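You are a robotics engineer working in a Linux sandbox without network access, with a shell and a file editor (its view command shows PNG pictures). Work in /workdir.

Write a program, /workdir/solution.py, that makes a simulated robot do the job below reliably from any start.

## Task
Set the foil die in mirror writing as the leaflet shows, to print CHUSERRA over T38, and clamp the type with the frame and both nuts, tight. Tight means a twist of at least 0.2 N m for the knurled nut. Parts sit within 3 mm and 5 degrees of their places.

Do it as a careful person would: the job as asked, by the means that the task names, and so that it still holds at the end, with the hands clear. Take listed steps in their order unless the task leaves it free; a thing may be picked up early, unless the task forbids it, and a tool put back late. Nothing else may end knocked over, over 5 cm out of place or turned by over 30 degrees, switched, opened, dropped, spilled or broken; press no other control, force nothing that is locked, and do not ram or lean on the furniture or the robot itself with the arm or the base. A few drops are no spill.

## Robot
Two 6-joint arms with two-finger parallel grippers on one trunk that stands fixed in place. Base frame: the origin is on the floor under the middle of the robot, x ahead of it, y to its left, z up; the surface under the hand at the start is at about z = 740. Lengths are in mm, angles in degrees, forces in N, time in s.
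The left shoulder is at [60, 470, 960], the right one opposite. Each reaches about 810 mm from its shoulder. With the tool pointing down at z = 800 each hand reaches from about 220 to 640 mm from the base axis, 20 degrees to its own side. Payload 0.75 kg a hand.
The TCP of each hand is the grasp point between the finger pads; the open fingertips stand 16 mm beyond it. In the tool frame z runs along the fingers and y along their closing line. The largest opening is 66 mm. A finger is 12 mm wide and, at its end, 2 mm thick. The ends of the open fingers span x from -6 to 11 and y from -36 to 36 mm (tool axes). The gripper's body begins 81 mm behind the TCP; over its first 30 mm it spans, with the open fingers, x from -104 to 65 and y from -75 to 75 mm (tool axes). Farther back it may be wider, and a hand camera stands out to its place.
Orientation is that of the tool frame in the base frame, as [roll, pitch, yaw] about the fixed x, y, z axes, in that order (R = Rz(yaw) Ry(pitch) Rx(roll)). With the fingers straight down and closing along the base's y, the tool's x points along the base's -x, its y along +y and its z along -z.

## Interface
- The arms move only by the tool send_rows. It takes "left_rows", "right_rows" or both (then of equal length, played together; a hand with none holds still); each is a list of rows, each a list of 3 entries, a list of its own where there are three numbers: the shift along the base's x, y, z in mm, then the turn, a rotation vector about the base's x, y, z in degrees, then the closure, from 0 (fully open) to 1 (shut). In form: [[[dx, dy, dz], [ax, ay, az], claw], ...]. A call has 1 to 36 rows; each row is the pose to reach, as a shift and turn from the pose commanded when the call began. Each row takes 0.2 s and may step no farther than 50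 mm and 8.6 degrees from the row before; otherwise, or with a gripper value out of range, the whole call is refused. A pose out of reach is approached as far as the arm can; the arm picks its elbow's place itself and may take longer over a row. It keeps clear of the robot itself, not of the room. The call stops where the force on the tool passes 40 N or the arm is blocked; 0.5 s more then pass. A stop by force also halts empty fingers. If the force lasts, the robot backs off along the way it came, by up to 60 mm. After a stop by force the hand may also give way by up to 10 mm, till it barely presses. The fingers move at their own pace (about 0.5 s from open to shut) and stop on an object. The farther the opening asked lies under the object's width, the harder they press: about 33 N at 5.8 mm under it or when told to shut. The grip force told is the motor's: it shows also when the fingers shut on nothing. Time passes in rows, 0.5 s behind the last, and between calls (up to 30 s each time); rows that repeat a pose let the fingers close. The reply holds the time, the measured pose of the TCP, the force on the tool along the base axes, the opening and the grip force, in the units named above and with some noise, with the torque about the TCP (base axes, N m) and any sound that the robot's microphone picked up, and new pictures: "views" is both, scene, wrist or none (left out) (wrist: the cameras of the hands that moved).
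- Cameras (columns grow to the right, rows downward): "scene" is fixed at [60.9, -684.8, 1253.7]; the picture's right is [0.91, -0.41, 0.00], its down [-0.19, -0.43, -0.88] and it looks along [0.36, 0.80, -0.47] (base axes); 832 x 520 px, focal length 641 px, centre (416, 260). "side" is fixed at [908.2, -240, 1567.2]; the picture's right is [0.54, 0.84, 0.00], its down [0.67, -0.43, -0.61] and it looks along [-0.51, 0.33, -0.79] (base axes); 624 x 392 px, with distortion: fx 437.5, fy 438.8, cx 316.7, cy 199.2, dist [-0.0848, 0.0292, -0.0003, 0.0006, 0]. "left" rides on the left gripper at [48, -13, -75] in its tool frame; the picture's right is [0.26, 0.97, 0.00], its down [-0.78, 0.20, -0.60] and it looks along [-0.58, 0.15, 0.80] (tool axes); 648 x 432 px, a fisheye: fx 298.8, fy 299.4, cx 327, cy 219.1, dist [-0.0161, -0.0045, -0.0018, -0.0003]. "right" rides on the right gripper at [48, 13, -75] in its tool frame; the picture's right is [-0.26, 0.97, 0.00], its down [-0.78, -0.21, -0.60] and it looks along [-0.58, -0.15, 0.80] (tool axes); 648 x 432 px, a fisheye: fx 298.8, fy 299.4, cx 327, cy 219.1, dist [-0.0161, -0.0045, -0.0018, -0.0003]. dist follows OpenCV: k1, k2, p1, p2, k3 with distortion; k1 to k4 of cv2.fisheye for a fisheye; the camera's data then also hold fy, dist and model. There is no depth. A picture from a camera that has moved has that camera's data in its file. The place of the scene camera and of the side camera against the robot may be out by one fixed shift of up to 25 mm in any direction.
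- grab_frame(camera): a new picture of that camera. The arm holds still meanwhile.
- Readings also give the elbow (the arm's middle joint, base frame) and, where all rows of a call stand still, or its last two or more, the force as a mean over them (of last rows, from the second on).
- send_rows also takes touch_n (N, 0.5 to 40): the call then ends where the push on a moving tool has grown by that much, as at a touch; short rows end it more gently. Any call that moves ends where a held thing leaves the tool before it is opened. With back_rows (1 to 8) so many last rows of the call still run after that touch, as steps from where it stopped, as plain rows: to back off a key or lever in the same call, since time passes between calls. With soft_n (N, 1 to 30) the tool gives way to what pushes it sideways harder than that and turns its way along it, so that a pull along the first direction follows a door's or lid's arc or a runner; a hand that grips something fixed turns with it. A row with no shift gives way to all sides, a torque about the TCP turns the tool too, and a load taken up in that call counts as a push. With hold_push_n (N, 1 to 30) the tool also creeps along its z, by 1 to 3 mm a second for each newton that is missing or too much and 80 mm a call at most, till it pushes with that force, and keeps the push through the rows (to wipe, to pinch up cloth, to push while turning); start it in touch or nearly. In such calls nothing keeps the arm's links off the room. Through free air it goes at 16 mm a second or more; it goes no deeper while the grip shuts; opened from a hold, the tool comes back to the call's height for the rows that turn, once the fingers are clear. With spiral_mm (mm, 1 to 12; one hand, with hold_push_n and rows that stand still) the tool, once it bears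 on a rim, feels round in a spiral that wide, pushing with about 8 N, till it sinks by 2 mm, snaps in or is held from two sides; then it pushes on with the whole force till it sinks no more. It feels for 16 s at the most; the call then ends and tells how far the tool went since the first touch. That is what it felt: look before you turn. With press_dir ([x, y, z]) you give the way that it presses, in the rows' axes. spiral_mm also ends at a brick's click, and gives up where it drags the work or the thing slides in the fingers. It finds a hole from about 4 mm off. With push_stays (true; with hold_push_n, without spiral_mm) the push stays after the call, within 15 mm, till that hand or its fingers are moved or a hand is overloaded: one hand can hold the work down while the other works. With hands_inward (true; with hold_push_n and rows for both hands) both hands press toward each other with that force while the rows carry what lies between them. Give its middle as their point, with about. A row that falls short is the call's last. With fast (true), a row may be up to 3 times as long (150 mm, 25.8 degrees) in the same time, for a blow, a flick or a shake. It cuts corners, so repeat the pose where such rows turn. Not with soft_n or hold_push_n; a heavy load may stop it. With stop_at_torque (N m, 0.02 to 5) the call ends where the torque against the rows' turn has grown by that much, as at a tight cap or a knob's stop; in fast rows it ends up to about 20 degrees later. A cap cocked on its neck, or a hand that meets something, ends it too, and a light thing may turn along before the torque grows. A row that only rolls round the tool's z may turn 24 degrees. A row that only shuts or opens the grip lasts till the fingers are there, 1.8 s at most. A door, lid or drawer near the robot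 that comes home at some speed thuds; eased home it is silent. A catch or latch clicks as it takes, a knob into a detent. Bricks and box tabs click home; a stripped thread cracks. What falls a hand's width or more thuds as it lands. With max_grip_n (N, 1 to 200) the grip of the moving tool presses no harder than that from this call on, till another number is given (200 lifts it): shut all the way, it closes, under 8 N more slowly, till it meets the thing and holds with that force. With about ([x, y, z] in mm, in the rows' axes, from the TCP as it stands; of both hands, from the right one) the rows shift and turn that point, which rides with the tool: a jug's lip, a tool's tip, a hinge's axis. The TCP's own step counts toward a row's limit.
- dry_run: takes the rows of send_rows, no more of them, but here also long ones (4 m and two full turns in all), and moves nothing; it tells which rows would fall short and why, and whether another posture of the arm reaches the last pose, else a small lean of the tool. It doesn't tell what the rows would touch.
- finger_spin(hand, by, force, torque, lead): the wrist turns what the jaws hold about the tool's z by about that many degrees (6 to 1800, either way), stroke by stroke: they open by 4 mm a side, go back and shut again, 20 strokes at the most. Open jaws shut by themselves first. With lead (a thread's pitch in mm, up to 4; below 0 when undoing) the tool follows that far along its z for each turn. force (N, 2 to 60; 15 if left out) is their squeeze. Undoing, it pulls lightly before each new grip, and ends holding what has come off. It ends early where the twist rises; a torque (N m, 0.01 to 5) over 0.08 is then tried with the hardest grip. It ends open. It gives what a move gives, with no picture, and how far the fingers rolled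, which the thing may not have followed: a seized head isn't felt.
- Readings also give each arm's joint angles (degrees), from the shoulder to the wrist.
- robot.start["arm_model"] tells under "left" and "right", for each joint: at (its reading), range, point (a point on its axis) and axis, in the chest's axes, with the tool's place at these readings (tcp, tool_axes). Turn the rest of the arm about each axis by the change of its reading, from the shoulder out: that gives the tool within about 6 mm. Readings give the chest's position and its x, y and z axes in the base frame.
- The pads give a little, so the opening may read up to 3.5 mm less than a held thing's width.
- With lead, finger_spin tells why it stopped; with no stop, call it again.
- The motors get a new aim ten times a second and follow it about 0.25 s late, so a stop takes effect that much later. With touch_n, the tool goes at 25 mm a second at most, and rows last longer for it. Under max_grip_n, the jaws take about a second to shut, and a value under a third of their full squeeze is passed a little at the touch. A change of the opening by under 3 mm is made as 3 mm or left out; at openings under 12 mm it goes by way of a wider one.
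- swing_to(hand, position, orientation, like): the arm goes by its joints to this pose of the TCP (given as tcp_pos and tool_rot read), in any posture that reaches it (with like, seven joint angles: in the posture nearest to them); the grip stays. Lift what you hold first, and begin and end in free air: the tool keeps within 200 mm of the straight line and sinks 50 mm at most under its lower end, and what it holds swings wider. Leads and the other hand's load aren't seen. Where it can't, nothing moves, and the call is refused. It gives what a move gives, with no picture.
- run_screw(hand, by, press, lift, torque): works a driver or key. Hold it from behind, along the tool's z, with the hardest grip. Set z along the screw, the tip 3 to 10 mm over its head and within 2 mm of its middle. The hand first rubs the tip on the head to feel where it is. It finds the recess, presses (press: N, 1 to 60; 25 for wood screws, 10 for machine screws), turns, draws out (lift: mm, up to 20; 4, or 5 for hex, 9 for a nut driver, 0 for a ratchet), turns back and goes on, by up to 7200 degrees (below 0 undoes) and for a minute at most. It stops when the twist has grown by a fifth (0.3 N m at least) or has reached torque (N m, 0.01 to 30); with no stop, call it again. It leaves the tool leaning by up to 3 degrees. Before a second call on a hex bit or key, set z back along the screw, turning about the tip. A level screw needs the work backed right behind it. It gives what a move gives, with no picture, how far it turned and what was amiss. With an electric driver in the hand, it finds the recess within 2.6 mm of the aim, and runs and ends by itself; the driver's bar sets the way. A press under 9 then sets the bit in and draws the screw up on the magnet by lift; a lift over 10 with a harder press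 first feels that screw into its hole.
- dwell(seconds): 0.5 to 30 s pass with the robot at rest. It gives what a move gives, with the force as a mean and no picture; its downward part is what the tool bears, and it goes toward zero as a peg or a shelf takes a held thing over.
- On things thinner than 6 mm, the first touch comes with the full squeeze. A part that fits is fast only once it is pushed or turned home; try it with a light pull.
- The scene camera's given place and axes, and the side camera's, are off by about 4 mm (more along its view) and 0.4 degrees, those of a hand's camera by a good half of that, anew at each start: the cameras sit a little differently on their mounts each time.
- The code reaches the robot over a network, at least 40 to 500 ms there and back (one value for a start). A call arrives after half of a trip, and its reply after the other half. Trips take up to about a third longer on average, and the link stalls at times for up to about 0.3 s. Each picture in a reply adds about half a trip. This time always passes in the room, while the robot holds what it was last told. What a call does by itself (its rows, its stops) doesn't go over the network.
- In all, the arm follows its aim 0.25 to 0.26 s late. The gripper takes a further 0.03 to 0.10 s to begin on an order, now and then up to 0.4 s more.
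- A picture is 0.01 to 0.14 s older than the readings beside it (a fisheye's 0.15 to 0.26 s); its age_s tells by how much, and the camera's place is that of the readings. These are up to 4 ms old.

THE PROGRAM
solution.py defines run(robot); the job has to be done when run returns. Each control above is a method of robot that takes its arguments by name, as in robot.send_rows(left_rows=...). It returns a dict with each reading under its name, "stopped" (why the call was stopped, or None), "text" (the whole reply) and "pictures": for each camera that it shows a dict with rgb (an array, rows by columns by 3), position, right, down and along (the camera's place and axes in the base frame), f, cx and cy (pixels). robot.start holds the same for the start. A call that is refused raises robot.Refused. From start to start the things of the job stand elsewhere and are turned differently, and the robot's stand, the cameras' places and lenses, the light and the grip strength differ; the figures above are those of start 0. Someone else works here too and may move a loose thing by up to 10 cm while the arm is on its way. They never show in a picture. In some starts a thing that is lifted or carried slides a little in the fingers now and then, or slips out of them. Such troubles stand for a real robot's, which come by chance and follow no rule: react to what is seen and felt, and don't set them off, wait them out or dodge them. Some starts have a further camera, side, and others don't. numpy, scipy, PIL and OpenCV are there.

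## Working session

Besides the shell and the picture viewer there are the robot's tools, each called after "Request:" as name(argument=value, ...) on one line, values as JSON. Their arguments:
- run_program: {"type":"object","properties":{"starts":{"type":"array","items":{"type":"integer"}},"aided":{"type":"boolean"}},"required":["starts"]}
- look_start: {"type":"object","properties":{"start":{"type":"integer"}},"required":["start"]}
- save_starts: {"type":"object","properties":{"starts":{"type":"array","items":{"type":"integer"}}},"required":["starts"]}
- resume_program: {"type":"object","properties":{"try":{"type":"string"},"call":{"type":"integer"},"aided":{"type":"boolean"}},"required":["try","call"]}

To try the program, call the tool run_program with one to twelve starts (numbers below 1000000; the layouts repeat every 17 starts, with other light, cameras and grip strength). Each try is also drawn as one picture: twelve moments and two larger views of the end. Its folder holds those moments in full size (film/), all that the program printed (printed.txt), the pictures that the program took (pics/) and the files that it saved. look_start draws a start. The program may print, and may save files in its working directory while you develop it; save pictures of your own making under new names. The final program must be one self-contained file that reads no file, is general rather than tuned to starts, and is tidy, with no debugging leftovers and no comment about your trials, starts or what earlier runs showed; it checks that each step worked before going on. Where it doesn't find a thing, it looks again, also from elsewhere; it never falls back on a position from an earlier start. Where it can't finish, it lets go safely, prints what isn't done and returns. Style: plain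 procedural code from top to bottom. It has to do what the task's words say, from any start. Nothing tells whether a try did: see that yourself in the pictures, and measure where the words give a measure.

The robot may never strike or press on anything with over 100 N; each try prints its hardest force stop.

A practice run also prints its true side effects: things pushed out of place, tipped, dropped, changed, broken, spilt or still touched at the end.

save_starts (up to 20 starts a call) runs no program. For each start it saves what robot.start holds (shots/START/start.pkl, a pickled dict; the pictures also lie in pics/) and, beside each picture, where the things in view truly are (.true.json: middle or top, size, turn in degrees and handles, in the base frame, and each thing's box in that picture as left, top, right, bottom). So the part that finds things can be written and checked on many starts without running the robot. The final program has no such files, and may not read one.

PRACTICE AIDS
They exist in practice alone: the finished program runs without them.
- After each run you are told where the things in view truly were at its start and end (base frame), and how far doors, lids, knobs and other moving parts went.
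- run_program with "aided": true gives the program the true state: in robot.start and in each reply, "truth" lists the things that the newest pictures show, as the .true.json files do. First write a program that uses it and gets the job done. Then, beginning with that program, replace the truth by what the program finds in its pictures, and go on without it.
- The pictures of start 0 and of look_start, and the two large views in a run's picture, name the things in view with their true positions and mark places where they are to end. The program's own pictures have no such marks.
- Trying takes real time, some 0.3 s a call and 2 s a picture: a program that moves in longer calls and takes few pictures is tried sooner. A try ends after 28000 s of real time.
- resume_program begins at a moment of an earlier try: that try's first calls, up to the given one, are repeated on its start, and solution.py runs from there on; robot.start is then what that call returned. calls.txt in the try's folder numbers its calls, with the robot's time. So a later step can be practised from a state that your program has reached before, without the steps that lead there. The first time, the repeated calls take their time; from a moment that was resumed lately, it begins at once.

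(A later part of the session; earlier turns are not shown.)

```bash
cd /workdir && cat p/50_edges.py p/55_find.py
```

```text
# ---------------------------------------------------------------- fitting shapes to the edges in pictures

def hidden(eye, points, thing):
    back = inverse(thing.pose)
    eye, points = apply(back, eye[None]), apply(back, points)
    reach = norm(points - eye)[:, None]
    ray = (points - eye)[:, None] / reach[..., None] + 1e-9
    first, second = (thing.shape.boxes[:, 0] + 0.03 - eye) / ray, (thing.shape.boxes[:, 1] - 0.03 - eye) / ray
    enter, leave = np.minimum(first, second).max(2), np.maximum(first, second).min(2)
    return ((enter < leave) & (leave > 0) & (enter < reach - 0.02)).any(1)


def edge_offsets(view, spots, normals, reach):
    """How far along each normal the picture has an edge, and how clear it is."""
    steps = np.arange(-reach - 1, reach + 1.1, 0.5)
    beside = normals[:, ::-1] * [1.5, -1.5]
    profile = sum(sample(view.light, (spots + side * beside)[:, None] + normals[:, None] * steps[:, None]) for side in (-1, 0, 1)) / 3
    slope = norm(profile[:, 2:] - profile[:, :-2])
    before, middle, after, steps = slope[:, :-2], slope[:, 1:-1], slope[:, 2:], steps[2:-2]
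    contrast = (middle >= before) * (middle > after) * middle / (norm(profile[:, 2:-2]) + 0.01) ** 0.55
    best = (np.minimum(contrast, 0.1 + contrast / 10) * np.exp(-(steps / reach) ** 2)).argmax(1)
    pick = np.arange(len(best)), best
    offset = steps[best] + (before - after)[pick] / np.minimum(before - 2 * middle + after, -1e-9)[pick] / 4
    return offset, np.clip(contrast[pick] / 0.05 - 0.35, 0, 1)


def visible_edges(view, thing, others):
    """The visible edge points of a thing, their edges' numbers and normals in the picture, and the pixels per mm across these."""
    eye, points = view.pose[:3, 3], apply(thing.pose, thing.shape.points)
    seen = np.flatnonzero((sample(view.clear, project(view, points)) > 0.99) & (norm(points - eye) < 420))
    for other in [thing] + others:
        seen = seen[~hidden(eye, points[seen], other)]
    points, along = points[seen], thing.shape.along[seen] @ thing.pose[:3, :3].T
    slopes = np.stack([project(view, points + axis * 0.1) - project(view, points) for axis in np.eye(3)], 1) * 10
    normals = unit(np.einsum("ni,nij->nj", along, slopes))[:, ::-1] * [-1, 1]
    return points, thing.shape.which[seen], normals, np.einsum("nij,nj->ni", slopes, normals)


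def edge_misses(view, thing, others, reach):
    """Visible edge points of a thing, with the pixels by which they miss the picture's edges, their slopes and their weights."""
    points, which, normals, slopes = visible_edges(view, thing, others)
    spots = project(view, points)
    offsets, weights = edge_offsets(view, spots, normals, reach)
    if reach < 3:
        apart = spots[:, None] - spots
        crowded = ((np.abs(np.sum(apart * normals[:, None], 2)) < 2.5) & (norm(apart) < 5.5)
                   & (np.abs(normals @ normals.T) > 0.93) & (np.abs(which[:, None] - which) > 1))
        weights[crowded.any(1)] = 0
    return points, offsets, slopes, weights


def scan(view, things, others, motions):
    """Of many motions, the one that lays the things' edges on the clearest edges in the picture."""
    found = [visible_edges(view, thing, others + things) for thing in things]
    points, _, normals, _ = (np.concatenate(column) for column in zip(*found))
    every = len(points) // 400 + 1
    points, normals, scores = points[::every], 1.5 * normals[::every], []
    shade = cv2.GaussianBlur(np.sqrt(view.light), (0, 0), 0.7)
    for some in np.array_split(motions, len(motions) // 500 + 1):
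        spots = project(view, apply(some, points))
        contrast = norm(sample(shade, spots + normals) - sample(shade, spots - normals)) * sample(view.clear, spots)
        scores.append(np.sqrt(np.minimum(contrast, 0.25)).sum(1))
    return motions[np.concatenate(scores).argmax()]


def fit(views, things, spread, reaches=(6, 4, 2.5, 2, 2), others=(), axes=np.eye(4), pivot=None):
    """The rigid motion that lays the things' edges on the pictures' edges, and the share of edge points that then agree.

    spread gives the likely turn about and shift along the given axes; the turn is about the pivot.
    """
    pivot = things[0].pose[:3, 3] if pivot is None else pivot
    frame = np.kron(np.eye(2), axes[:3, :3])
    prior = frame @ np.diag(1 / np.square(spread, dtype=float)) @ frame.T
    step, motion = np.zeros(6), np.eye(4)
    for reach in reaches:
        moved = [Record(shape=thing.shape, pose=motion @ thing.pose) for thing in things]
        found = [edge_misses(view, thing, [other for other in moved if other is not thing] + list(others), reach)
                 for view in views for thing in moved]
        points, misses, slopes, weights = (np.concatenate(column) for column in zip(*found))
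        slopes = np.c_[np.radians(np.cross(points - pivot - step[3:], slopes)), slopes]
        change = np.zeros(6)
        for _ in range(5):
            trust = weights / (1 + ((misses - slopes @ change) * 4 / reach) ** 2) * 4 / reach**2 * min(60 / (weights.sum() + 1), 1)
            change = np.linalg.solve(slopes.T * trust @ slopes + prior, slopes.T * trust @ misses - prior @ step)
        step += change
        motion = nudged(shift(*pivot), step) @ shift(*-pivot)
    return motion, np.sum(weights * (np.abs(misses - slopes @ change) < 1)) / max(len(weights), 20)


# ---------------------------------------------------------------- finding the things

LEVEL = [0.01, 0.01, 6, 3, 3, 0.01]
FREE = [5, 5, 6, 3, 3, 2]


def place(thing):
    """The middle of a thing."""
    return thing.pose[:3, 3] + thing.pose[:3, 2] * {"type": 13, "nut": 5}.get(thing.kind, 0)


def near(thing, distance):
    return [other for other in S.things if other is not thing and norm(place(other) - place(thing)) < distance]


def of_kind(*kinds):
    return [thing for thing in S.things if thing.kind in kinds]


def loose(*kinds):
    return [thing for thing in of_kind(*kinds) if not thing.seat]


def riders(thing):
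    """What sits in the holder goes with it."""
    return [other for other in S.things if other.seat and thing.kind == "holder"]


def set_pose(thing, pose):
    for rider in riders(thing):
        rider.pose = pose @ inverse(thing.pose) @ rider.pose
    thing.pose = pose


def ground(points, without=()):
    """The height of the table, mat or plate under some points."""
    height = np.full(points.shape[:-1], TABLE)
    for thing in [S.mat] + [plate for plate in of_kind("holder", "frame") if plate not in without]:
        corner = thing.shape.points.max(0) - [1.5, 1.5, 0]
        within = (np.abs(apply(inverse(thing.pose), points)[..., :2]) < corner[:2]).all(-1)
        height = np.where(within, np.maximum(height, thing.pose[2, 3] + corner[2]), height)
    return height


def rested(poses, points):
    """The poses raised or lowered until the lowest of some points is on the ground."""
    points = apply(poses, points)
    return shift(0, 0, (ground(points) - points[..., 2]).max(-1)) @ poses


def top_view(views, channel, height, step):
    """The mean of a channel over all views, on a level grid round the mat; also the grid and how well it is seen."""
    x, y = np.meshgrid(np.arange(-156, 250, step), np.arange(-460, 460, step))
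    points = apply(S.mat.pose, np.dstack([x, y, np.full(x.shape, height - MAT)]))
    total, weights = 0, 1e-6
    for view in views:
        spots, sight = project(view, points), view.pose[:3, 3] - points
        weight = sample(view.clear, spots) * unit(sight)[..., 2] ** 2 * np.minimum(230 / norm(sight), 1) ** 2
        total, weights = total + weight * sample(getattr(view, channel), spots), weights + weight
    return np.float32(total / weights), points, weights


def views_of(views, spot, count, blockers=()):
    """The nearest views that show the surroundings of a spot."""
    corners = spot + np.stack(grid([-11, 11], [-11, 11], [-4, 9]), 1)
    shown = []
    for view in views:
        eye = view.pose[:3, 3]
        free = sample(view.clear, project(view, corners)) > 0.99
        for blocker in blockers:
            free &= ~hidden(eye, corners, blocker)
        if free.sum() >= 6 and norm(eye - spot) < 340:
            shown.append(view)
    return sorted(shown, key=lambda view: norm(view.pose[:3, 3] - spot))[:count]


def refit(thing, views, spread, reaches=(5, 3, 2, 2), **options):
    """Moves a thing onto its edges in the views. Tells the share of its edge points that agree."""
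    parts = [thing] + [rider for rider in riders(thing) if rider.kind == "frame"]
    motion, share = fit(views, parts, spread, reaches, [other for other in near(thing, 150) if other not in parts], **options)
    set_pose(thing, motion @ thing.pose)
    return share


def refit_from(poses, thing, views, spread, reaches=(5, 3, 2, 2), favour=0.0, **options):
    """Refits a thing from each of some poses and keeps the best outcome, with some favour for the first."""
    trials = []
    for pose in poses:
        set_pose(thing, pose)
        share = refit(thing, views, spread, reaches, **options)
        trials.append((share + (0 if trials else favour), share, thing.pose))
    _, share, pose = best_of(trials)
    set_pose(thing, pose)
    return share


def slid(thing, view, spot, twist):
    """The pose that suits a view best, for a plate that may have slid a little and turned about a spot."""
    x, y, yaw = grid(*[np.arange(-span, span + 0.1, 1.25) for span in (10, 10, twist)])
    motions = shift(spot[0] + x, spot[1] + y, 0) @ turn(Z, yaw) @ shift(-spot[0], -spot[1], 0)
    return scan(view, [thing] + riders(thing), [view.arm.load] if view.arm.load else [], motions) @ thing.pose


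def steel_patches(views, plate, height):
    """Poses of the holder or the frame, at a height, on the three steel patches that are most like it."""
    length, width, top = plate.shape.points.max(0)
    steel, points, weights = top_view(views, "steel", height + top, 3)
    steel *= np.minimum(weights * 3, 1).astype(np.float32) * (ground(points, [plate] + riders(plate)) <= height)
    x, y = np.meshgrid(*[np.arange(-36, 37) * 3] * 2)
    candidates, poses = [], []
    for yaw in range(0, 180, 4):
        along, across = np.abs(np.moveaxis(np.dstack([x, y]) @ turn(Z, yaw)[:2, :2], -1, 0))
        pattern = np.where((along < length) & (across < width), 1, np.where((along < length + 12) & (across < width + 12), -0.8, 0))
        pattern[(plate.kind == "frame" or bool(riders(plate))) & (along < 60) & (np.abs(across - ROW_Y) < 9)] = 0
        match = cv2.filter2D(steel, -1, np.float32(pattern), borderType=cv2.BORDER_CONSTANT)
        candidates.append((match.max(), yaw, points.reshape(-1, 3)[match.argmax()]))
    for _, yaw, spot in sorted(candidates, key=lambda candidate: -candidate[0]):
        if all(norm(spot[:2] - pose[:2, 3]) > 25 for pose in poses):
            poses.append(shift(*spot[:2], height) @ turn(Z, yaw + heading(S.mat.pose)))
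    return poses[:3]


def find_plate(views, plate, height=MAT):
    """Moves the holder or the frame to the steel patch whose edges suit it best. Tells whether any does."""
    spread, found = LEVEL if plate.kind == "holder" else FREE, [(0.3, False, plate.pose)]
    for pose in steel_patches(views, plate, height):
        shown = views_of(views, pose[:3, 3] + 10 * UP, 4)
        for end in (0, 180) if shown else ():
            set_pose(plate, pose @ turn(Z, end))
            starts = [plate.pose, slid(plate, shown[0], pose[:3, 3], 5)]
            refit_from(starts, plate, shown, spread, (10, 7, 5, 3))
            found.append((refit(plate, shown, spread), True, plate.pose))
    _, there, pose = best_of(found)
    set_pose(plate, pose)
    return there


def mark_solids(view):
    """Rates each pixel from -1 to 1 as part of a type or nut: it is brass, or it hides the mat. Black and white say little."""
    rows, columns = np.indices(view.brass.shape)[:, 1::3, 1::3]
    floor, low, high = (ground(at_height(view, np.dstack([columns, rows]), height)) for height in (MAT, MAT + 10, MAT + HOLDER_TOP))
    mat = cv2.erode(np.uint8((floor == MAT) & (low <= MAT) & (high <= MAT)), np.ones((3, 3)))
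    mat = cv2.resize(mat, view.brass.shape[::-1], interpolation=cv2.INTER_NEAREST) > 0
    unsure = np.where(view.bright < 75, 0, np.where(view.bright > 235, -0.4, -1))
    off_mat = cv2.morphologyEx(np.float32(np.maximum(view.brass, unsure)), cv2.MORPH_CLOSE, cv2.getStructuringElement(cv2.MORPH_ELLIPSE, (9, 9)))
    view.solid = np.float32(np.where(mat, np.maximum(view.brass, np.clip((-view.blue - 0.26) / 0.1, -1, 1)), off_mat) * view.clear)


def brass_covered(views, kind, poses):
    """For each pose, the area of brass that a type or nut would cover in the views, less the area of anything else."""
    points, normals = apply(poses, SKINS[kind][:, :3]), SKINS[kind][:, 3:] @ np.swapaxes(poses[..., :3, :3], -1, -2)
    covered = whole = 0
    for view in views:
        area = np.maximum(np.sum(normals * unit(view.pose[:3, 3] - poses[..., None, :3, 3]), -1), 0)
        covered, whole = covered + np.sum(area * sample(view.solid, project(view, points)), -1), whole + area.sum(-1)
    return covered / len(views), covered / whole


def find_body(views, spot):
    """The type or nut, standing, lying or leaning on the mat's edge, whose outline fits the brass at a spot best."""
    local = apply(inverse(S.mat.pose), spot[None])[0]
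    beyond = np.abs(local[:2]) - MAT_SIZE / 2
    outward = S.mat.pose[:3, beyond.argmax()] * np.sign(local[beyond.argmax()])
    leaning = nudged(np.eye(4), np.r_[np.cross([0, 0, 1], outward) * 28, 0, 0, 0])
    yaws = turn(Z, np.arange(0, 360, 20))
    postures = [("type", yaws[:9], 0), ("type", yaws @ turn(Y, 90), 0), ("type", yaws @ turn(X, 102.5), 0), ("nut", yaws[:1], 0)]
    if abs(beyond.max() - 4) < 22:
        postures += [("type", leaning @ yaws[:9], 1), ("nut", leaning[None], 1)]
    chance, found = np.random.default_rng(0), []
    for kind, turns, tipped in postures:
        shape = TYPE_SHAPES[None] if kind == "type" else NUT_SHAPE
        middle = shift(0, 0, 13 if kind == "type" else 5)
        x, y = grid(np.arange(-9, 10, 4.5), np.arange(-9, 10, 4.5))
        poses = (shift(spot[0] + x, spot[1] + y, spot[2])[:, None] @ turns).reshape(-1, 4, 4)
        for size in (1, 0.7, 0.5, 0.3, 0):
            trials = rested(poses @ inverse(middle), shape.points[::3])
            areas, shares = brass_covered(views, kind, trials)
            order = np.argsort(-areas)
            poses = np.repeat(poses[order[:6]], 20, 0)
            steps = chance.normal(0, size, (len(poses), 5)) * [6 * tipped, 6 * tipped, 9, 2, 2] * (np.arange(len(poses)) % 20 > 0)[:, None]
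            poses[:, :3, :3] = Rotation.from_rotvec(steps[:, :3], degrees=True).as_matrix() @ poses[:, :3, :3]
            poses[:, :2, 3] += steps[:, 3:]
        body = Record(kind=kind, shape=shape, pose=trials[order[0]], glyph=None, seat=None, examined=False, tipped=tipped, cover=shares[order[0]])
        found.append((areas[order[0]], body))
    found = sorted(found, key=lambda entry: -entry[0])
    rivals = [(area / 1000 + settle(body, views) - 0.04 * body.tipped, body) for area, body in found if area > 0.8 * found[0][0]]
    return best_of(rivals)[1] if rivals and found[0][1].cover > 0.45 else None


def levelled(pose, height):
    return shift(pose[0, 3], pose[1, 3], height) @ turn(Z, heading(pose))


def settle(body, views):
    """Refines the pose of a type or nut that stands or lies still. The mat's edge tips it clearly or not at all."""
    if body.tipped and lean(body.pose) < 15:
        body.tipped, body.pose = False, levelled(body.pose, ground(place(body)[None])[0])
    return refit(body, views[:3], FREE if body.tipped else [0.01, 0.01, 8, 3, 3, 0.2], (4, 3, 2, 2), pivot=place(body))


def match_face(body, views, glyphs):
    """The glyph that a type's face shows best: how well, by how much better than the next, which, and the type's pose."""
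    x, y = np.meshgrid(np.arange(-47.5, 48) / 4, -np.arange(-47.5, 48) / 4)
    scores = {}
    for yaw in (-8, -6, -4, -2, 0, 2, 4, 6, 8):
        pose = body.pose @ turn(Z, yaw)
        points = apply(pose, np.dstack([x, y, np.full(x.shape, TYPE_HEIGHT)]))
        face = np.mean([sample(view.rgb, project(view, points))[..., :2] for view in views], (0, 3)).astype(np.float32)
        for glyph in glyphs:
            for flip in (0, 2):
                _, score, _, (column, row) = cv2.minMaxLoc(cv2.matchTemplate(face, np.rot90(GLYPHS[glyph], flip).copy(), cv2.TM_CCOEFF_NORMED))
                if score > scores.get((glyph, flip), [-1])[0]:
                    height, width = GLYPHS[glyph].shape
                    scores[glyph, flip] = score, pose @ shift((column + width / 2) / 4 - 12, 12 - (row + height / 2) / 4, 0) @ turn(Z, 90 * flip)
    (glyph, _), (score, pose) = max(scores.items(), key=lambda entry: entry[1][0])
    return score, score - max([entry[0] for (other, _), entry in scores.items() if other != glyph], default=0), glyph, pose


def read_face(body, views):
    """Names a type by its face, if the views show that clearly."""
    top = apply(body.pose, np.array([[0, 0, TYPE_HEIGHT]]))[0]
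    clarity = lambda view: unit(view.pose[:3, 3] - top) @ body.pose[:3, 2] / norm(view.pose[:3, 3] - top)
    facing = [view for view in views_of(views, top - [0, 0, 3], 9) if unit(view.pose[:3, 3] - top) @ body.pose[:3, 2] > 0.55]
    readings = [match_face(body, [view], WIDTHS) for view in sorted(facing, key=clarity)[-2:]]
    score, lead, glyph, pose = best_of(readings, (0, 0, None, None))
    if score > 0.8 and lead > 0.03:
        body.glyph, body.shape, body.pose = glyph, TYPE_SHAPES[glyph], pose


def brass_spots(views):
    """Places where all views agree that there is brass, the clearest first."""
    spots, fixtures = [], chart_heights(fixed_solids())
    for height in (TABLE + 7, MAT + 7, MAT + 20):
        brass, points, weights = top_view(views, "solid", height, 2)
        brass = np.minimum(brass, top_view(views, "brass", height, 2)[0] + 0.9)
        brass = cv2.GaussianBlur(brass * (weights > 0.1) - np.float32(weights <= 0.1), (0, 0), 2)
        peaks = (brass == cv2.dilate(brass, np.ones((9, 9)))) & (brass > 0.3) & (ground(points) < height) & (mapped(fixtures, points) < height)
        spots += zip(brass[peaks], points[peaks])
    return [spot for _, spot in sorted(spots, key=lambda entry: -entry[0])]


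def explained(spot, views):
    """Whether the brass seen at a spot belongs to things that are known."""
    bodies = of_kind("type", "nut")
    behind = [any(norm(np.cross(place(body) - spot, unit(view.pose[:3, 3] - spot))) < 15 for body in bodies) for view in views]
    return all(behind) or any(norm((place(body) - spot)[:2]) < 17 for body in bodies)


def find_bodies(views, wanted=lambda spot: True):
    """Adds the types and nuts that the views show and that are not yet known, and gives them."""
    count = len(S.things)
    for view in views:
        mark_solids(view)
    for spot in filter(wanted, brass_spots(views)):
        shown = views_of(views, spot, 4, of_kind("holder") if ground(spot[None])[0] <= MAT else ())
        body = None if not shown or explained(spot, shown) else find_body(shown, spot)
        if body and not [other for other in near(body, 13) if other.kind in ("type", "nut")]:
            if body.kind == "type":
                read_face(body, views)
                settle(body, shown)
            S.things.append(body)
    return S.things[count:]
```

```bash
cd /workdir && cat p/60_calibrate.py p/62_room.py p/65_plan.py
```

```text
# ---------------------------------------------------------------- the mat and the arms' errors

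# The ways in which an arm may be off, each at its likely size: six joints, the shoulder's place, two tilts of the camera.
ERROR_MODES = np.diag([0.35, 0.25, 0.3, 2.5, 1.5, 2.5, 2, 1.6, 1.6, 0.15, 0.15])
ERROR_MODES[3, 0], ERROR_MODES[4, 6] = -0.75, 5.5
FINGER_EDGES = np.array([[(6.5, 0.2, 16.4), (-1.9, 0.2, 16.4)], [(8, 3.2, 16.4), (16.3, 19.7, -24)], [(-1.9, 0.2, 16.4), (-20.8, 5.4, -37)]])


def find_mat_roughly(views):
    """The place of the rectangle that covers the most blue and the least else."""
    x, y = np.meshgrid(np.arange(100, 900, 8.0), np.arange(-640, 640, 8.0), indexing="ij")
    votes = np.zeros(x.shape, np.float32)
    for view in views:
        points = np.dstack([x, y, np.full(x.shape, MAT)])
        blue = np.where((view.blue > -0.13) & (view.bright > 30), 1, -0.6).astype(np.float32)
        votes += sample(blue * view.clear, project(view, points)) * unit(view.pose[:3, 3] - points)[..., 2] ** 2
    best = cv2.boxFilter(votes, -1, tuple((MAT_SIZE[::-1] / 8).astype(int)), borderType=cv2.BORDER_CONSTANT).argmax()
    return shift(x.flat[best], y.flat[best], MAT)


def mat_rim(view):
    """Sight lines, in the camera's axes, to points where the blue mat meets the table."""
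    mask = cv2.morphologyEx(((view.blue > -0.16) & (view.bright > 15)).astype(np.uint8), cv2.MORPH_OPEN, np.ones((5, 5)))
    spots, normals = [np.zeros((0, 2))], [np.zeros((0, 2))]
    for contour in cv2.findContours(mask, cv2.RETR_EXTERNAL, cv2.CHAIN_APPROX_NONE)[0]:
        if cv2.contourArea(contour) > 1500:
            chain = contour[:, 0].astype(float)
            along = unit(np.roll(chain, -4, 0) - np.roll(chain, 4, 0))
            spots.append(chain[::5])
            normals.append(along[::5, ::-1] * [-1, 1])
    spots, normals = np.concatenate(spots), np.concatenate(normals)
    steps = np.arange(-3, 5.1, 0.5)
    across = spots[:, None] + normals[:, None] * steps[:, None]
    light = sample(view.light, across) @ [0.3, 0.6, 0.1]
    good = ((sample(view.clear, across).min(1) > 0.99) & (light[:, -1] > 2.5 * light[:, 0]) & (sample(view.blue, across[:, 0]) > -0.1)
            & (sample(view.blue, across[:, -1]) < -0.28) & (sample(view.steel, across[:, -1]) < 0))
    share = np.clip((light - light[:, :1]) / np.maximum(light[:, -1:] - light[:, :1], 1), 0, 1)
    offset = steps[-1] + 0.25 - share.sum(1) * 0.5
    return rays(view, (spots + normals * offset[:, None])[good]) @ view.pose[:3, :3]


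def rim_misses(camera, sights, mat):
    """By how many milliradians the sight lines miss the mat's outline."""
    local = inverse(mat) @ camera
    ray = np.einsum("...ij,...j->...i", local[..., :3, :3], sights)
    drop = np.maximum(-ray[:, 2], 0.15)
    misses = []
    for height in (0, TABLE - MAT):
        spot = local[..., :2, 3] + ray[:, :2] * ((local[..., 2, 3] - height) / drop)[:, None]
        misses.append((np.abs(spot) - MAT_SIZE / 2).max(1))
    return np.minimum(*misses) * 1000 * drop**1.5 / local[..., 2, 3]


def set_errors(values):
    for arm, own in zip(S.arms, values.reshape(2, -1) @ ERROR_MODES):
        arm.error = own[:9]
        arm.mount = nudged(shift(0, 0, 16), np.r_[own[9:], 0, 0, 0, 0]) @ shift(0, 0, -16) @ arm.plain_mount


def cameras(views):
    return np.concatenate([true_pose(arm, np.array([view.q for view in views if view.arm is arm])) @ arm.mount for arm in S.arms])


def calibrate_roughly(views):
    """Finds the mat's pose and the arms' errors from the mat's rim. The views come sorted by arm."""
    start, rims = S.mat.pose, [mat_rim(view) for view in views]

    def misses(values, scale):
        S.mat.pose = start @ shift(values[0], values[1], 0) @ turn(Z, values[2])
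        set_errors(values[3:])
        miss = rim_misses(np.repeat(cameras(views), [len(rim) for rim in rims], 0), np.concatenate(rims), S.mat.pose) / scale
        return np.r_[np.sign(miss) * np.sqrt(np.log1p(miss**2)) / 2, values[2] / 3, values[3:]]

    values = np.zeros(3 + 2 * len(ERROR_MODES))
    for scale in (60, 20, 8, 4):
        values = least_squares(misses, values, args=(scale,), x_scale="jac", max_nfev=12).x
    misses(values, 1)
    S.errors = values[3:]


def calibrate(views):
    """Refines the arms' errors together with the places of the mat and the known things. The views come sorted by arm."""
    count, things = len(S.errors), [S.mat] + S.things
    for reach in (4, 3, 2, 2):
        trials = []
        for values in S.errors + np.r_[np.eye(count) / 100, np.zeros((1, count))]:
            set_errors(values)
            trials.append(cameras(views))
        effects = np.array([difference(trial, trials[-1]) * 100 for trial in trials[:-1]])
        normal = np.diag(np.r_[np.ones(count), np.full(3 * len(things), 0.02)])
        pull = np.r_[-S.errors, np.zeros(3 * len(things))]
        for view, pose, effect in zip(views, trials[-1], effects.swapaxes(0, 1)):
            view.pose, rows = pose, []
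            for index, thing in enumerate(things):
                points, misses, slopes, weights = edge_misses(view, thing, S.things, reach)
                row = np.zeros((len(points), len(pull) + 2))
                row[:, :count] = -np.c_[np.radians(np.cross(points - pose[:3, 3], slopes)), slopes] @ effect.T
                row[:, count + 3 * index:][:, :3] = np.c_[np.radians(np.cross(points - thing.pose[:3, 3], slopes))[:, 2], slopes[:, :2]]
                row[:, -2:] = np.c_[misses, weights / (1 + (misses * 3 / reach) ** 2) / reach**2]
                rows.append(row)
            slopes, misses, trust = np.split(np.concatenate(rows), [-2, -1], 1)
            normal += slopes.T @ (slopes * trust)
            pull += (slopes * trust * misses).sum(0)
        step = np.linalg.solve(normal, pull)
        S.errors = S.errors + step[:count]
        for thing, (spin, x, y) in zip(things, step[count:].reshape(-1, 3)):
            thing.pose = nudged(thing.pose, np.array([0, 0, spin, x, y, 0]))
    set_errors(S.errors)
    for view, pose in zip(views, cameras(views)):
        view.pose = pose


def fit_mount(arm, views):
    """Finds how the camera sits on the hand, from the open fingers' outline in the mean of many pictures."""
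    view = Record(**vars(views[0]))
    view.pose, view.clear = arm.mount, np.ones_like(view.clear)
    view.light = np.mean([np.sqrt(one.light) for one in views], 0) ** 2
    shape = new_shape(on_both_fingers(FINGER_EDGES, WIDEST), [], 1.5)
    spots = project(view, shape.points)
    normals = unit(project(view, shape.points + shape.along) - spots)[:, ::-1] * [-2, 2]
    shifts = np.stack(grid(*[np.arange(-9, 9.1)] * 3), 1)
    spots, shade = project(view, shape.points + shifts[:, None]), np.sqrt(view.light.mean(-1))
    best = np.abs(sample(shade, spots + normals) - sample(shade, spots - normals)).sum(1).argmax()
    fingers = Record(shape=shape, pose=shift(*shifts[best]))
    motion, _ = fit([view], [fingers], [0.1, 0.1, 0.1, 2, 2, 2], (4, 2, 2), pivot=arm.mount[:3, 3])
    arm.mount = arm.plain_mount = inverse(motion @ fingers.pose) @ arm.mount


# ---------------------------------------------------------------- keeping clear of things

CELL = 1.5
# Room left for the brush, the sandals and the leaflet behind the mat: middle, yaw, half length and width, height.
BEHIND_MAT = [(179, -48, -82, 75, 24, 42), (189, -308, -87, 128, 45, 78), (330, -330, 0, 90, 170, 80), (400, 30, 0, 142, 200, 250)]
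ROBOT_MOUNT = [(190, -700, 700, 852), (175, 350, 590, 1000), (175, -590, -350, 1000)]  # front edge, sides, top
FINGER_POINTS = np.array([(x, y, z) for z in (16.4, 13, 9, 4, -2, -10) for y in (1.8 - 0.1 * z, 9.7 - 0.41 * z)
                          for x in np.linspace(0.355 * z - 7.7, 9.8 - 0.2 * z, 3 if z > 5 else 4)])
KNUCKLE_POINTS = np.array([(x, 9.7 - 0.41 * z, z) for z in (-20, -34, -50) for x in (0.355 * z - 7.7, 0, 9.8 - 0.3 * z)])
BODY_POINTS = np.array([(x, y, z) for x, across, z in ((65, 22, -78), (45, 30, -72), (22, 75, -81), (-22, 75, -81), (-50, 22, -81),
                                                       (-75, 22, -83), (-104, 22, -90), (-90, 22, -125), (50, 30, -130),
                                                       (-30, 30, -165), (30, 30, -165), (-30, 30, -215), (30, 30, -215))
                        for y in np.linspace(-across, across, across // 9 + 1)])


def corners(thing):
    """The eight corners of each box of a thing."""
    return apply(thing.pose, thing.shape.boxes[:, np.stack(grid([0, 1], [0, 1], [0, 1]), 1), [0, 1, 2]])


def cells(points):
    return (points[..., :2] + [0, 750]) / CELL


def mapped(chart, points):
    column, row = np.moveaxis(np.rint(cells(points)).astype(int), -1, 0)
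    return chart[np.clip(row, 0, len(chart) - 1), np.clip(column, 0, chart.shape[1] - 1)]


def chart_heights(solids):
    heights = np.full((1000, 660), TABLE, np.float32)
    for solid in sorted(solids, key=lambda solid: solid[:, 2].max()):
        cv2.fillConvexPoly(heights, cv2.convexHull(np.int32(cells(solid) * 8)), solid[:, 2].max(), shift=3)
    return heights


def fixed_solids():
    """The tops of the robot's mount and of the things behind the mat."""
    return [rectangle(*size)[:, 0] for size in ROBOT_MOUNT] + [
        apply(S.mat.pose @ shift(x, y, TABLE - MAT) @ turn(Z, yaw), rectangle(length, -width, width, height)[:, 0])
        for x, y, yaw, length, width, height in BEHIND_MAT]


def room_without(*things):
    """Charts of the heights of all other things, widened by three margins, and of the distance from them on the mat."""
    solids = [solid for thing in [S.mat] + S.things if thing not in things for solid in corners(thing)]
    heights = chart_heights(solids + fixed_solids())
    tight, roomy, wide = (cv2.dilate(heights, cv2.getStructuringElement(cv2.MORPH_ELLIPSE, (size, size))) for size in (3, 7, 15))
    free = (np.abs(heights - MAT) < 1) & (chart_heights(S.reserved) == TABLE)
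    return Record(tight=tight, roomy=roomy, wide=wide, gap=cv2.distanceTransform(np.uint8(free), cv2.DIST_L2, 5) * CELL)


def headroom(chart, tools, points):
    """How far the lowest of some points of the hand stays above what is under it."""
    points = apply(tools, points)
    return (points[..., 2] - mapped(chart, points)).min(-1)


def spread(points, widths):
    """Points of a finger on both fingers, for jaws of any array of openings."""
    both = np.concatenate([points, points * [1, -1, 1]])
    return both + np.sign(both * [0, 1, 0]) * np.asarray(widths)[..., None, None] / 2


def effort(arm, tools, widths, room):
    """How awkward tool poses are for an arm; infinite where it cannot get there or the hand would hit something."""
    tilt, span = 180 - lean(tools), norm(wrist(arm, tools) - arm.error[6:])
    cost = np.where((tilt < 56) & (span < REACH), (tilt / 30) ** 2 + (np.maximum(span - 550, 0) / 30) ** 2, np.inf)
    which = np.isfinite(cost)
    _, shoulder, elbow, roll, pitch, spin = np.abs(joints_for(arm, tools[which]).T)
    usable = (shoulder < 66) & (elbow < 160) & (roll < 100) & (pitch > 20) & (pitch < 116) & (spin < 163)
    cost[which] += np.where(usable, (spin / 170) ** 4 + np.maximum(35 - pitch, 0) / 15, np.inf)
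    which = np.isfinite(cost)
    tools, widths = tools[which], np.broadcast_to(widths, cost.shape)[which]
    fingers, knuckles = spread(FINGER_POINTS, widths), spread(KNUCKLE_POINTS, widths)
    tight, roomy, wide = np.inf, headroom(room.roomy, tools, fingers), np.inf
    for way_in in (tools, tools @ shift(0, 0, -18)):
        tight = np.minimum(tight, headroom(room.tight, way_in, fingers))
        wide = np.min(np.broadcast_arrays(wide, headroom(room.wide, way_in, BODY_POINTS), headroom(room.roomy, way_in, knuckles)), 0)
    cost[which] += np.where((tight > 0.7) & (wide > 5), np.clip(2.5 - tight, 0, 2) / 2 + (roomy < 0.7) + np.maximum(15 - wide, 0) / 10, np.inf)
    return cost


def clearance(arm, tools, room):
    """How far the hand and its load stay above everything."""
    points = [spread(FINGER_POINTS, opening(arm)), spread(KNUCKLE_POINTS, opening(arm)), BODY_POINTS]
    if arm.load:
        points.append(apply(arm.hold, arm.load.shape.points[::5]))
    return headroom(room.wide, tools, np.concatenate(points))


def raised(arm, pose, height):
    return within_reach(arm, shift(0, 0, max(height - pose[2, 3], 0)) @ pose, REACH + 8)


def travel(arm, pose, **options):
    """Goes up, across at the lowest height that is clear, and down to a tool pose. The other arm first makes way."""
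    for other in S.arms:
        if other is not arm:
            park(other)
    if arm.astray:
        anchor(arm, arm.goal)
    room = room_without(arm.load)
    for height in MAT + np.array([85, 110, 140, 180]):
        start, end = raised(arm, arm.goal, height), raised(arm, pose, height)
        across = sweep(arm, start, end)
        if clearance(arm, true_pose(arm, across), room).min() > 14:
            break
    up = [line(arm, arm.goal, start, 12)] if arm.goal[2, 3] < height - 1 else []
    down = [line(arm, end, pose, 12)] if pose[2, 3] < height - 1 else []
    arm.parked = False
    follow(arm, np.concatenate(up + [across] + down), **options)


def parking_pose(arm):
    return shift(330, 450 * arm.side, 950) @ DOWN


def park(arm):
    if not arm.parked:
        travel(arm, parking_pose(arm))
        arm.parked = True


# ---------------------------------------------------------------- choosing grips and places

PAD = np.array([2.3, 0, 14])  # where the finger pads touch, in the tool frame
PLAY = 10.0  # how much wider than a thing the jaws open
REGRIP = 3.0  # the cost of setting a thing down on its way
# Ways to come at a grip when room or reach is short: turned against the faces, or with less play; and their costs.
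MAKESHIFTS = [(np.eye(4), PLAY, 0), (np.eye(4), 6, 1.5)] + [
    (shift(*PAD) @ turn(axis, angle) @ shift(*-PAD), PLAY + 2, 2.5) for axis, angle in ((Z, 20), (Z, -20), (X, 15), (X, -15))]
UPRIGHT = np.eye(4)[None]
ROCKING = np.r_[UPRIGHT, turn(X, np.array([-22, -11, 11, 22])), turn(Y, np.array([-7, 7]))]  # a type let go so comes upright
LYING = np.r_[turn(Y, np.array([-90, 90])), turn(X, np.array([-102.5, 102.5]))]


def grips_on(thing):
    """All ways to hold a thing: the tool's poses in the thing's frame, the widths gripped and the costs."""
    if thing.kind == "type":
        ways = [(0, 19, 16, 0, 100), (90, 15, WIDTHS.get(thing.glyph, 14), 0, 140)]
        ways += [] if standing(thing) else [(0, 4.5, 24, 100, 150)]
    elif thing.kind == "nut":
        ways = [(yaw, 5, 25, 0, 50) for yaw in range(0, 180, 30)]
    else:
        ways = [(0, 4.2, width, 0, 40) for width in (60, 18.4)]
    grips = [(shift(0, 0, height) @ turn(Z, yaw + end) @ DOWN @ turn(Y, tilt) @ shift(*-PAD - [0, 0, back]), width, back / 4)
             for yaw, height, width, least, most in ways for end in (0, 180)
             for tilt in range(-most, most + 1, 10) if abs(tilt) >= least for back in (0, 2)]
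    return [np.array(column) for column in zip(*grips)]


def efforts(tools, widths, room):
    """The effort of tool poses for the left arm and, behind those along the last axis, for the right arm."""
    return np.concatenate([effort(arm, tools, np.minimum(widths, WIDEST), room) for arm in S.arms], -1)


def free_places(thing, postures, step, room):
    """Poses of a thing on free parts of the mat, and their costs."""
    x, y, yaw = grid(np.arange(-96, 97, step), np.arange(-288, 289, step), np.arange(0, 360, 30))
    postures = shift(0, 0, -apply(postures, thing.shape.points)[..., 2].min(1)) @ postures
    poses = ((S.mat.pose @ shift(x, y, 0) @ turn(Z, yaw))[:, None] @ postures).reshape(-1, 4, 4)
    gap = mapped(room.gap, apply(poses, thing.shape.points[::7])).min(1)
    cost = np.maximum(25 - gap, 0) / 12 + norm(poses[:, :3, 3] - place(thing)) / 500 + lean(poses) % 90 / 12
    return poses[gap > 9], cost[gap > 9]


def standing(thing):
    return lean(thing.pose) < 8


def seat_efforts(seat, grips, widths, room):
    """The effort of putting a part into its seat with each arm and grip."""
    cost = efforts(S.holder.pose @ seat.ways[:, :, None] @ grips, widths + PLAY, room).mean(1).min(0)
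    return np.where(np.tile((widths == seat.width) & (lean(grips) > 179 - seat.tilt), 2), cost, np.inf)


def plan_move(thing, seat):
    """The next move on the easiest way of a thing into its seat or, with no seat, to a free place, upright; or None."""
    room = room_without(thing)
    grips, widths, extra = grips_on(thing)
    picks = np.array([efforts(thing.pose @ grips @ twist, widths + play, room) + np.tile(extra + cost * (1 + 9 * (widths > 30)), 2)
                      for twist, play, cost in MAKESHIFTS])
    pick, extra = picks.min(0), np.tile(extra, 2)
    if seat:
        places, left = np.zeros((0, 4, 4)), np.zeros(0)
        finish = seat_efforts(seat, grips, widths, room)
    else:
        places, left = free_places(thing, UPRIGHT, 24, room) if lean(thing.pose) < 45 else free_places(thing, ROCKING, 48, room)
        finish = np.min(efforts(places[:, None] @ grips, widths + PLAY, room) + left[:, None], 0, initial=np.inf)
    to_go = finish
    if (pick + finish).min() > REGRIP + 2:
        stops, costs = free_places(thing, UPRIGHT, 24, room) if seat or lean(thing.pose) < 45 else free_places(thing, LYING, 48, room)
        holding = efforts(stops[:, None] @ grips, widths + PLAY, room)
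        for _ in range(2):
            onward = costs + REGRIP + (holding + extra + to_go).min(1)
            to_go = np.minimum(finish, np.min(holding + onward[:, None], 0, initial=np.inf))
        places, left = np.r_[places, stops], np.r_[left, onward]
    best = (pick + to_go).argmin()
    if np.isinf(pick + to_go)[best]:
        return None
    twist, play, _ = MAKESHIFTS[picks[:, best].argmin()]
    arm, index = divmod(best, len(grips))
    return Record(arm=S.arms[arm], grip=grips[index], twist=twist, width=widths[index], jaws=min(widths[index] + play, WIDEST),
                  seat=seat if finish[best] <= to_go[best] else None, places=places, left=left)


def best_place(arm, plan):
    """Of the planned places, the one that suits the way in which the thing now lies in the fingers."""
    room = room_without(arm.load)
    crowded = mapped(room.gap, apply(plan.places, arm.load.shape.points[::7])).min(1) < 9
    for grip in (inverse(arm.hold), plan.grip):
        cost = effort(arm, plan.places @ grip, min(plan.width + PLAY, WIDEST), room) + plan.left + np.where(crowded, np.inf, 0)
        if np.isfinite(cost).any():
            return plan.places[cost.argmin()]
    return None
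```

```bash
cd /workdir && cat p/70_look.py p/75_handle.py p/80_holder.py
```

```text
# ---------------------------------------------------------------- looking around

# Tool poses for the survey, in the mat's frame and for the left arm: place, yaw, tilt.
SURVEY = [(-70, 270, 200, 0, 0), (-30, 260, 130, 0, 30), (-20, 130, 135, -20, -25), (30, 200, 130, 45, 30), (30, 260, 130, 45, 30),
          (-30, 200, 130, 90, 30), (-30, 80, 130, 90, 30), (30, 20, 130, 90, 30), (30, 140, 130, -135, 30),
          (-30, 260, 130, -135, 30), (30, 260, 130, -90, 30), (0, 290, 135, -90, 10)]


def look(arm, pose, margin=3):
    travel(arm, pose, views="wrist")
    return new_view(arm, margin)


def survey(margin=3):
    """Views of the whole mat and the table round it, first with the left arm, then with the right."""
    views = []
    for arm in S.arms:
        set_jaws(arm, WIDEST)
        for x, y, z, yaw, tilt in SURVEY:
            pose = within_reach(arm, S.mat.pose @ shift(x, y * arm.side, z) @ turn(Z, yaw * arm.side) @ DOWN @ turn(Y, tilt), 565)
            if np.isfinite(effort(arm, pose[None], WIDEST, room_without())[0]):
                views.append(look(arm, pose, margin))
    return views


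def get_bearings():
    """Finds the mat, and from it the errors of the arms and cameras. Gives the views of the survey."""
    views = []
    for arm in S.arms:
        arm.mount = inverse(tool_pose(arm)) @ given_pose(S.reply["pictures"][arm.name])
        views.append(new_view(arm, 10))
    for arm in S.arms:
        anchor(arm, parking_pose(arm))
    for arm in S.arms:
        follow(arm, sweep(arm, arm.goal, shift(380, 200 * arm.side, 1000) @ DOWN @ turn(Y, 10)), views="wrist")
        views.append(new_view(arm, 10))
        follow(arm, sweep(arm, arm.goal, parking_pose(arm)))
    S.mat = Record(kind="mat", shape=MAT_SHAPE, pose=find_mat_roughly(views))
    views = sorted(views + survey(10), key=lambda view: -view.arm.side)
    for arm in S.arms:
        park(arm)
        fit_mount(arm, [view for view in views if view.arm is arm])
    for view, pose in zip(views, cameras(views)):
        view.pose = pose
        view.clear = clear_of_fingers(view, 4)
    aims = [joints_for(arm, arm.goal) for arm in S.arms]
    calibrate_roughly(views)
    calibrate(views, [S.mat])
    for arm, q in zip(S.arms, aims):
        arm.goal = true_pose(arm, q)
    return views


def close_views(spot, count):
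    """Views of a spot from near by and from different sides, by the arm that gets there best."""
    yaw, tilt, back = grid(np.arange(0, 360, 20), [-35, -20, 0, 15, 30], [75, 115])
    poses = shift(*spot) @ turn(Z, yaw) @ DOWN @ turn(Y, tilt) @ shift(-12, 0, -back)
    costs = efforts(poses, WIDEST, room_without()).reshape(2, -1) + ((tilt - 20) / 25) ** 2 + (back - 75) / 15
    arm, cost = S.arms[costs.min(1).argmin()], costs[costs.min(1).argmin()]
    eyes, views = (poses @ arm.mount)[:, :3, 3], []
    while len(views) < count and np.isfinite(cost).any():
        best = cost.argmin()
        views.append(look(arm, poses[best]))
        cost = cost + 12 * np.exp(-(norm(eyes - eyes[best]) / 60) ** 2)
    return views


def forget(*things):
    S.things = [thing for thing in S.things if thing not in things]


def around(spot, distance):
    return lambda other: norm((other - spot)[:2]) < distance


def examine(spot):
    """Finds out anew, from close views, which types and nuts there are at a spot. Tells whether there are any."""
    views = close_views(spot, 3)
    forget(*[body for body in loose("type", "nut") if around(spot, 20)(place(body))])
    found = find_bodies(views, around(spot, 35)) if views else []
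    for body in found:
        body.examined = True
    return bool(found)


def clear_up(views, wanted=lambda spot: True):
    """Finds the types and nuts in some views, then takes a close look at all that stays doubtful. Tells if there were any."""
    count = len(S.things)
    doubtful = [place(body) for body in find_bodies(views, wanted) if not standing(body) or body.kind == "type" and not body.glyph]
    for spot in filter(wanted, brass_spots(views)):
        if not explained(spot, views_of(views, spot, 4)) and not any(map(around(spot, 30), doubtful)):
            doubtful.append(spot)
    for spot in sorted(doubtful, key=lambda spot: spot[1])[:10]:
        examine(spot)
    return len(S.things) > count


def search(spot):
    """Looks over the table from near by, beginning round a spot, until a type or nut turns up that was not known."""
    x, y = grid([-120, 0, 120], np.arange(-360, 361, 120))
    places = apply(S.mat.pose, np.c_[x, y, np.full(len(x), 10)])
    for centre in [spot, *sorted(places, key=lambda other: norm(other - spot))]:
        if clear_up(close_views(centre + 40 * UP, 2), around(centre, 130)):
            return True
    return False


# ---------------------------------------------------------------- taking things up and setting them down

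def overlook(arm, tool):
    """A pose back from a tool pose, from which the camera sees its place and in which the hand is clear."""
    pose = tool @ shift(-8, 0, -45)
    return raised(arm, pose, pose[2, 3] + max(8 - clearance(arm, pose, room_without(arm.load)), 0))


def still_there(thing, view):
    """Brings a thing's pose up to date from a close view. Tells whether the view shows it."""
    if thing.kind == "frame":
        spread = LEVEL if lean(thing.pose) < 3 else FREE
        return refit(thing, [view], spread, (9, 6, 4, 3, 2, 2)) > 0.35
    if thing.glyph and lean(thing.pose) < 45:
        score, _, glyph, pose = match_face(thing, [view], WIDTHS)
        if score < 0.7 or glyph != thing.glyph:
            return False
        thing.pose = pose
    elif thing.kind == "nut":
        refit(thing, [view], FREE if thing.tipped else LEVEL, (10, 7, 5))
    settle(thing, [view])
    mark_solids(view)
    return brass_covered([view], thing.kind, thing.pose[None])[1][0] > 0.4


def find_again(thing):
    """Looks for a thing that is not where it was thought to be."""
    spot = place(thing)
    forget(thing)
    if thing.kind == "frame":
        find_plates()
    elif not examine(spot):
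        search(np.r_[spot[:2], MAT + 10])


def pick(thing, plan):
    """Takes a thing up as planned. Tells whether it did; if not, it has learnt something that calls for a new plan."""
    arm, expected = plan.arm, thing.pose
    set_jaws(arm, plan.jaws)
    view = look(arm, overlook(arm, thing.pose @ plan.grip @ plan.twist))
    if not still_there(thing, view):
        find_again(thing)
        return False
    change = difference(thing.pose, expected)
    if norm(change[:3]) > 10 or norm(change[3:]) > 5 or clear_up([view], around(place(thing), 45)):
        return False
    tool = thing.pose @ plan.grip @ plan.twist
    land(arm, tool @ shift(0, 0, -20), 0.9, tool[:3, 2])
    move(arm, tool, pace=3)
    x, _, z = (inverse(tool_pose(arm)) @ tool)[:3, 3]
    if abs(set_jaws(arm, 0) + 0.9 - plan.width) > 2.8:
        let_go(arm, plan.jaws)
        find_again(thing)
        return False
    arm.load, arm.hold, arm.width = thing, shift(x, 0, z) @ inverse(plan.grip), opening(arm)
    move(arm, shift(0, 0, 30) @ arm.goal)
    return True


def holding(arm):
    return arm.load is not None and abs(opening(arm) - arm.width) < 3


def see_load(arm, view):
    """Finds how the load lies in the fingers, where it may have slid or swung."""
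    thing, tool = arm.load, tool_pose(arm)
    if not holding(arm):
        raise Mishap("the load is lost")
    trials = []
    for x, z, swing in [(0, 0, 0), (3, 0, 0), (-3, 0, 0), (0, 3, 0), (0, 6, 0), (0, 0, 12), (0, 0, -12)]:
        thing.pose = tool @ shift(*PAD + [x, 0, z]) @ turn(Y, swing) @ shift(*-PAD) @ arm.hold
        share = refit(thing, [view], [1, 5, 1, 2, 0.4, 2], (7, 5, 3, 2, 2), axes=tool, pivot=apply(tool, PAD[None])[0])
        trials.append((share - 0.03 * bool(trials), thing.pose))
    thing.pose = max(trials, key=lambda trial: trial[0])[1]
    arm.hold = inverse(tool) @ thing.pose


def let_go(arm, jaws):
    """Opens the fingers and draws them back. Gives a view of what they have left."""
    set_jaws(arm, jaws)
    arm.load, tool = None, tool_pose(arm)
    move(arm, tool @ shift(0, 0, -22), overlook(arm, tool), pace=5, views="wrist")
    return new_view(arm)


def put_down(arm, plan):
    """Sets the load down on a free place of the mat."""
    thing = arm.load
    for _ in range(4):
        target = best_place(arm, plan)
        if target is None:
            raise Unfinished("no free place to set a part down")
        view = look(arm, overlook(arm, target @ inverse(arm.hold)))
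        see_load(arm, view)
        if not find_bodies([view], around(target[:3, 3], 110 if thing.kind == "frame" else 35)):
            break
    tool = target @ inverse(arm.hold)
    move(arm, shift(0, 0, 10) @ tool, pace=5)
    move(arm, shift(0, 0, -3) @ tool, pace=2)
    thing.pose, thing.tipped = placed(target, (tool_pose(arm) @ arm.hold)[:3, 3]), False
    thing.pose = levelled(thing.pose, MAT) if lean(target) < 45 else rested(thing.pose[None], thing.shape.points)[0]
    view = let_go(arm, min(arm.width + PLAY + 2, WIDEST))
    if thing.kind == "type" and standing(thing):
        read_face(thing, [view])
    if not still_there(thing, view) or thing.kind == "type" and standing(thing) and not thing.glyph:
        find_again(thing)


def recover():
    """After a mishap: lifts the hands clear, sets down what they still hold and looks for what they have lost."""
    for arm in S.arms:
        thing = arm.load
        if thing and not holding(arm):
            thing.pose, arm.load = tool_pose(arm) @ arm.hold, None
        if arm.astray or thing:
            if not arm.load:
                set_jaws(arm, min(opening(arm) + PLAY, WIDEST))
            move(arm, raised(arm, arm.goal, max(MAT + 85, arm.goal[2, 3] + 10)))
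            anchor(arm, arm.goal)
        if arm.load:
            places, left = free_places(thing, np.r_[UPRIGHT, LYING] if thing.kind == "type" else UPRIGHT, 24, room_without(thing))
            put_down(arm, Record(places=places, left=left + lean(places) / 10, grip=inverse(arm.hold), width=arm.width))
        elif thing:
            thing.pose[2, 3] = MAT
            find_again(thing)


# ---------------------------------------------------------------- the holder

STUDS = np.array([(STUD_X, 0, 31), (-STUD_X, 0, 31)])
SPARES = ("6", "B", "O")


def find_plates(views=None):
    """Finds the holder and the frame, where they are not known; looks again if need be."""
    for _ in range(2):
        views = views or survey()
        for kind in ("holder", "frame"):
            plate = None if of_kind(kind) else find_plate(views, kind)
            S.things += [plate] if plate else []
        if of_kind("holder") and of_kind("frame"):
            S.holder = of_kind("holder")[0]
            return
        views = None
    raise Unfinished("the holder or the frame was not found")


def seated():
    return [thing for thing in S.things if thing.seat]


def set_holder(pose):
    """Gives the holder another pose, together with all that sits in it."""
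    for thing in seated():
        thing.pose = pose @ inverse(S.holder.pose) @ thing.pose
    S.holder.pose = pose


def see_holder(view, spot):
    """Finds the holder's pose as this arm has to reckon with it near a spot."""
    set_holder(levelled(S.holder.pose, MAT))
    others = [thing for thing in S.things if thing.seat or thing is view.arm.load or thing.kind != "holder" and around(spot, 130)(place(thing))]
    motion, share = fit([view], [S.holder], [0.2, 0.2, 2, 3, 3, 1.5], (9, 6, 4, 2.5, 2, 2), others, pivot=spot)
    if share < 0.3:
        raise Mishap("the holder is not where it was")
    set_holder(motion @ S.holder.pose)


def stud_reach(poses):
    """How far the nearer arm has to reach to stand upright over the worse of the two studs."""
    wrists = apply(poses, STUDS) + (HAND - PAD[2]) * UP
    return np.min([norm(wrists - arm.shoulder - arm.error[6:]) for arm in S.arms], 0).max(-1)


def way_of_holder(targets):
    """Poses that the holder passes on its way to some targets."""
    step = difference(targets, S.holder.pose)
    return np.stack([shift(*(step[:, 3:] * share).T) @ S.holder.pose @ turn(Z, step[:, 2] * share) for share in (0.25, 0.5, 0.75, 1)], 1)


def gap_to_holder(thing, ways):
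    points = apply(inverse(ways), apply(thing.pose, thing.shape.points[::9]))
    return norm(np.maximum(np.abs(points[..., :2]) - HOLDER_SHAPE.points.max(0)[:2], 0)).min((1, 2))


def holder_target():
    """The nearest place on the mat where the arms reach both studs, with the least in the way."""
    x, y, yaw = grid(np.arange(-200, 21, 10), np.arange(-120, 121, 10), np.arange(-20, 21, 10))
    poses = shift(x, y, 0) @ levelled(S.holder.pose, MAT) @ turn(Z, yaw)
    on_mat = (np.abs(apply(inverse(S.mat.pose) @ poses, HOLDER_SHAPE.boxes.reshape(-1, 3))[..., :2]) < MAT_SIZE / 2 - 8).all((1, 2))
    poses = poses[on_mat & (stud_reach(poses) < REACH - 14)]
    if not len(poses):
        raise Unfinished("no place where the holder is in reach")
    cost = norm(apply(poses, STUDS) - apply(S.holder.pose, STUDS)).mean(1)
    for thing in loose("type", "nut", "frame"):
        gap = gap_to_holder(thing, way_of_holder(poses))
        cost += np.maximum(30 - gap, 0) * 20 if thing.glyph in SPARES else 25 * (gap < 16)
    return poses[cost.argmin()]


def drag(end, step):
    """Slides one end of the holder over the mat by its stud."""
    stud = apply(S.holder.pose, STUDS)[end]
    yaw, tilt = grid(np.arange(0, 360, 15), np.arange(-45, 46, 5))
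    grips = turn(Z, yaw) @ DOWN @ turn(Y, tilt) @ shift(*-PAD)
    cost = efforts(shift(*stud) @ grips, 22, room_without()) + efforts(shift(*stud + 1.4 * step) @ grips, 22, room_without(S.holder))
    if np.isinf(cost.min()):
        raise Unfinished("the holder's studs are out of reach")
    arm, grip = S.arms[cost.argmin() // len(grips)], grips[cost.argmin() % len(grips)]
    set_jaws(arm, 22)
    view = look(arm, overlook(arm, shift(*stud) @ grip))
    see_holder(view, stud)
    if clear_up([view], around(stud + step, 110)):
        return
    stud = apply(S.holder.pose, STUDS)[end]
    tool = shift(*stud) @ grip
    land(arm, tool @ shift(0, 0, -18), 1.0, tool[:3, 2])
    move(arm, tool, pace=3)
    if abs(set_jaws(arm, 0) - 7.5) < 2:
        for _ in range(3):
            missing = (tool[:3, 3] + step - tool_pose(arm)[:3, 3]) * [1, 1, 0]
            if norm(missing) > 4:
                move(arm, shift(*missing) @ arm.goal)
        move(arm, tool_pose(arm))
    moved = (tool_pose(arm)[:3, 3] - tool[:3, 3]) * [1, 1, 0]
    view = let_go(arm, 22)
    start, trials = shift(*moved) @ levelled(S.holder.pose, MAT), []
    for angle in np.arange(-20, 21, 4):
        S.holder.pose = start @ shift(*STUDS[end]) @ turn(Z, angle) @ shift(*-STUDS[end])
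        trials.append((refit(S.holder, [view], LEVEL, (9, 6, 4, 2, 2)), S.holder.pose))
    S.holder.pose = max(trials, key=lambda trial: trial[0])[1]


def bring_holder_nearer(target):
    """One step of walking the holder to a target, stud by stud, after clearing its way. Tells whether it is there."""
    steps = (apply(target, STUDS) - apply(S.holder.pose, STUDS)) * [1, 1, 0]
    if stud_reach(S.holder.pose) < REACH - 8:
        return True
    way = way_of_holder(target[None])
    S.reserved = list(apply(way[0], rectangle(102, -52, 52, HOLDER_TOP)[:, 0]))
    in_the_way = [thing for thing in loose("type", "nut", "frame") if thing.glyph not in SPARES and gap_to_holder(thing, way)[0] < 16]
    if in_the_way:
        advance(in_the_way[0], None)
    else:
        end = norm(steps).argmax()
        drag(end, unit(steps[end]) * min(norm(steps[end]), 30))
    S.reserved = []
    return False
```

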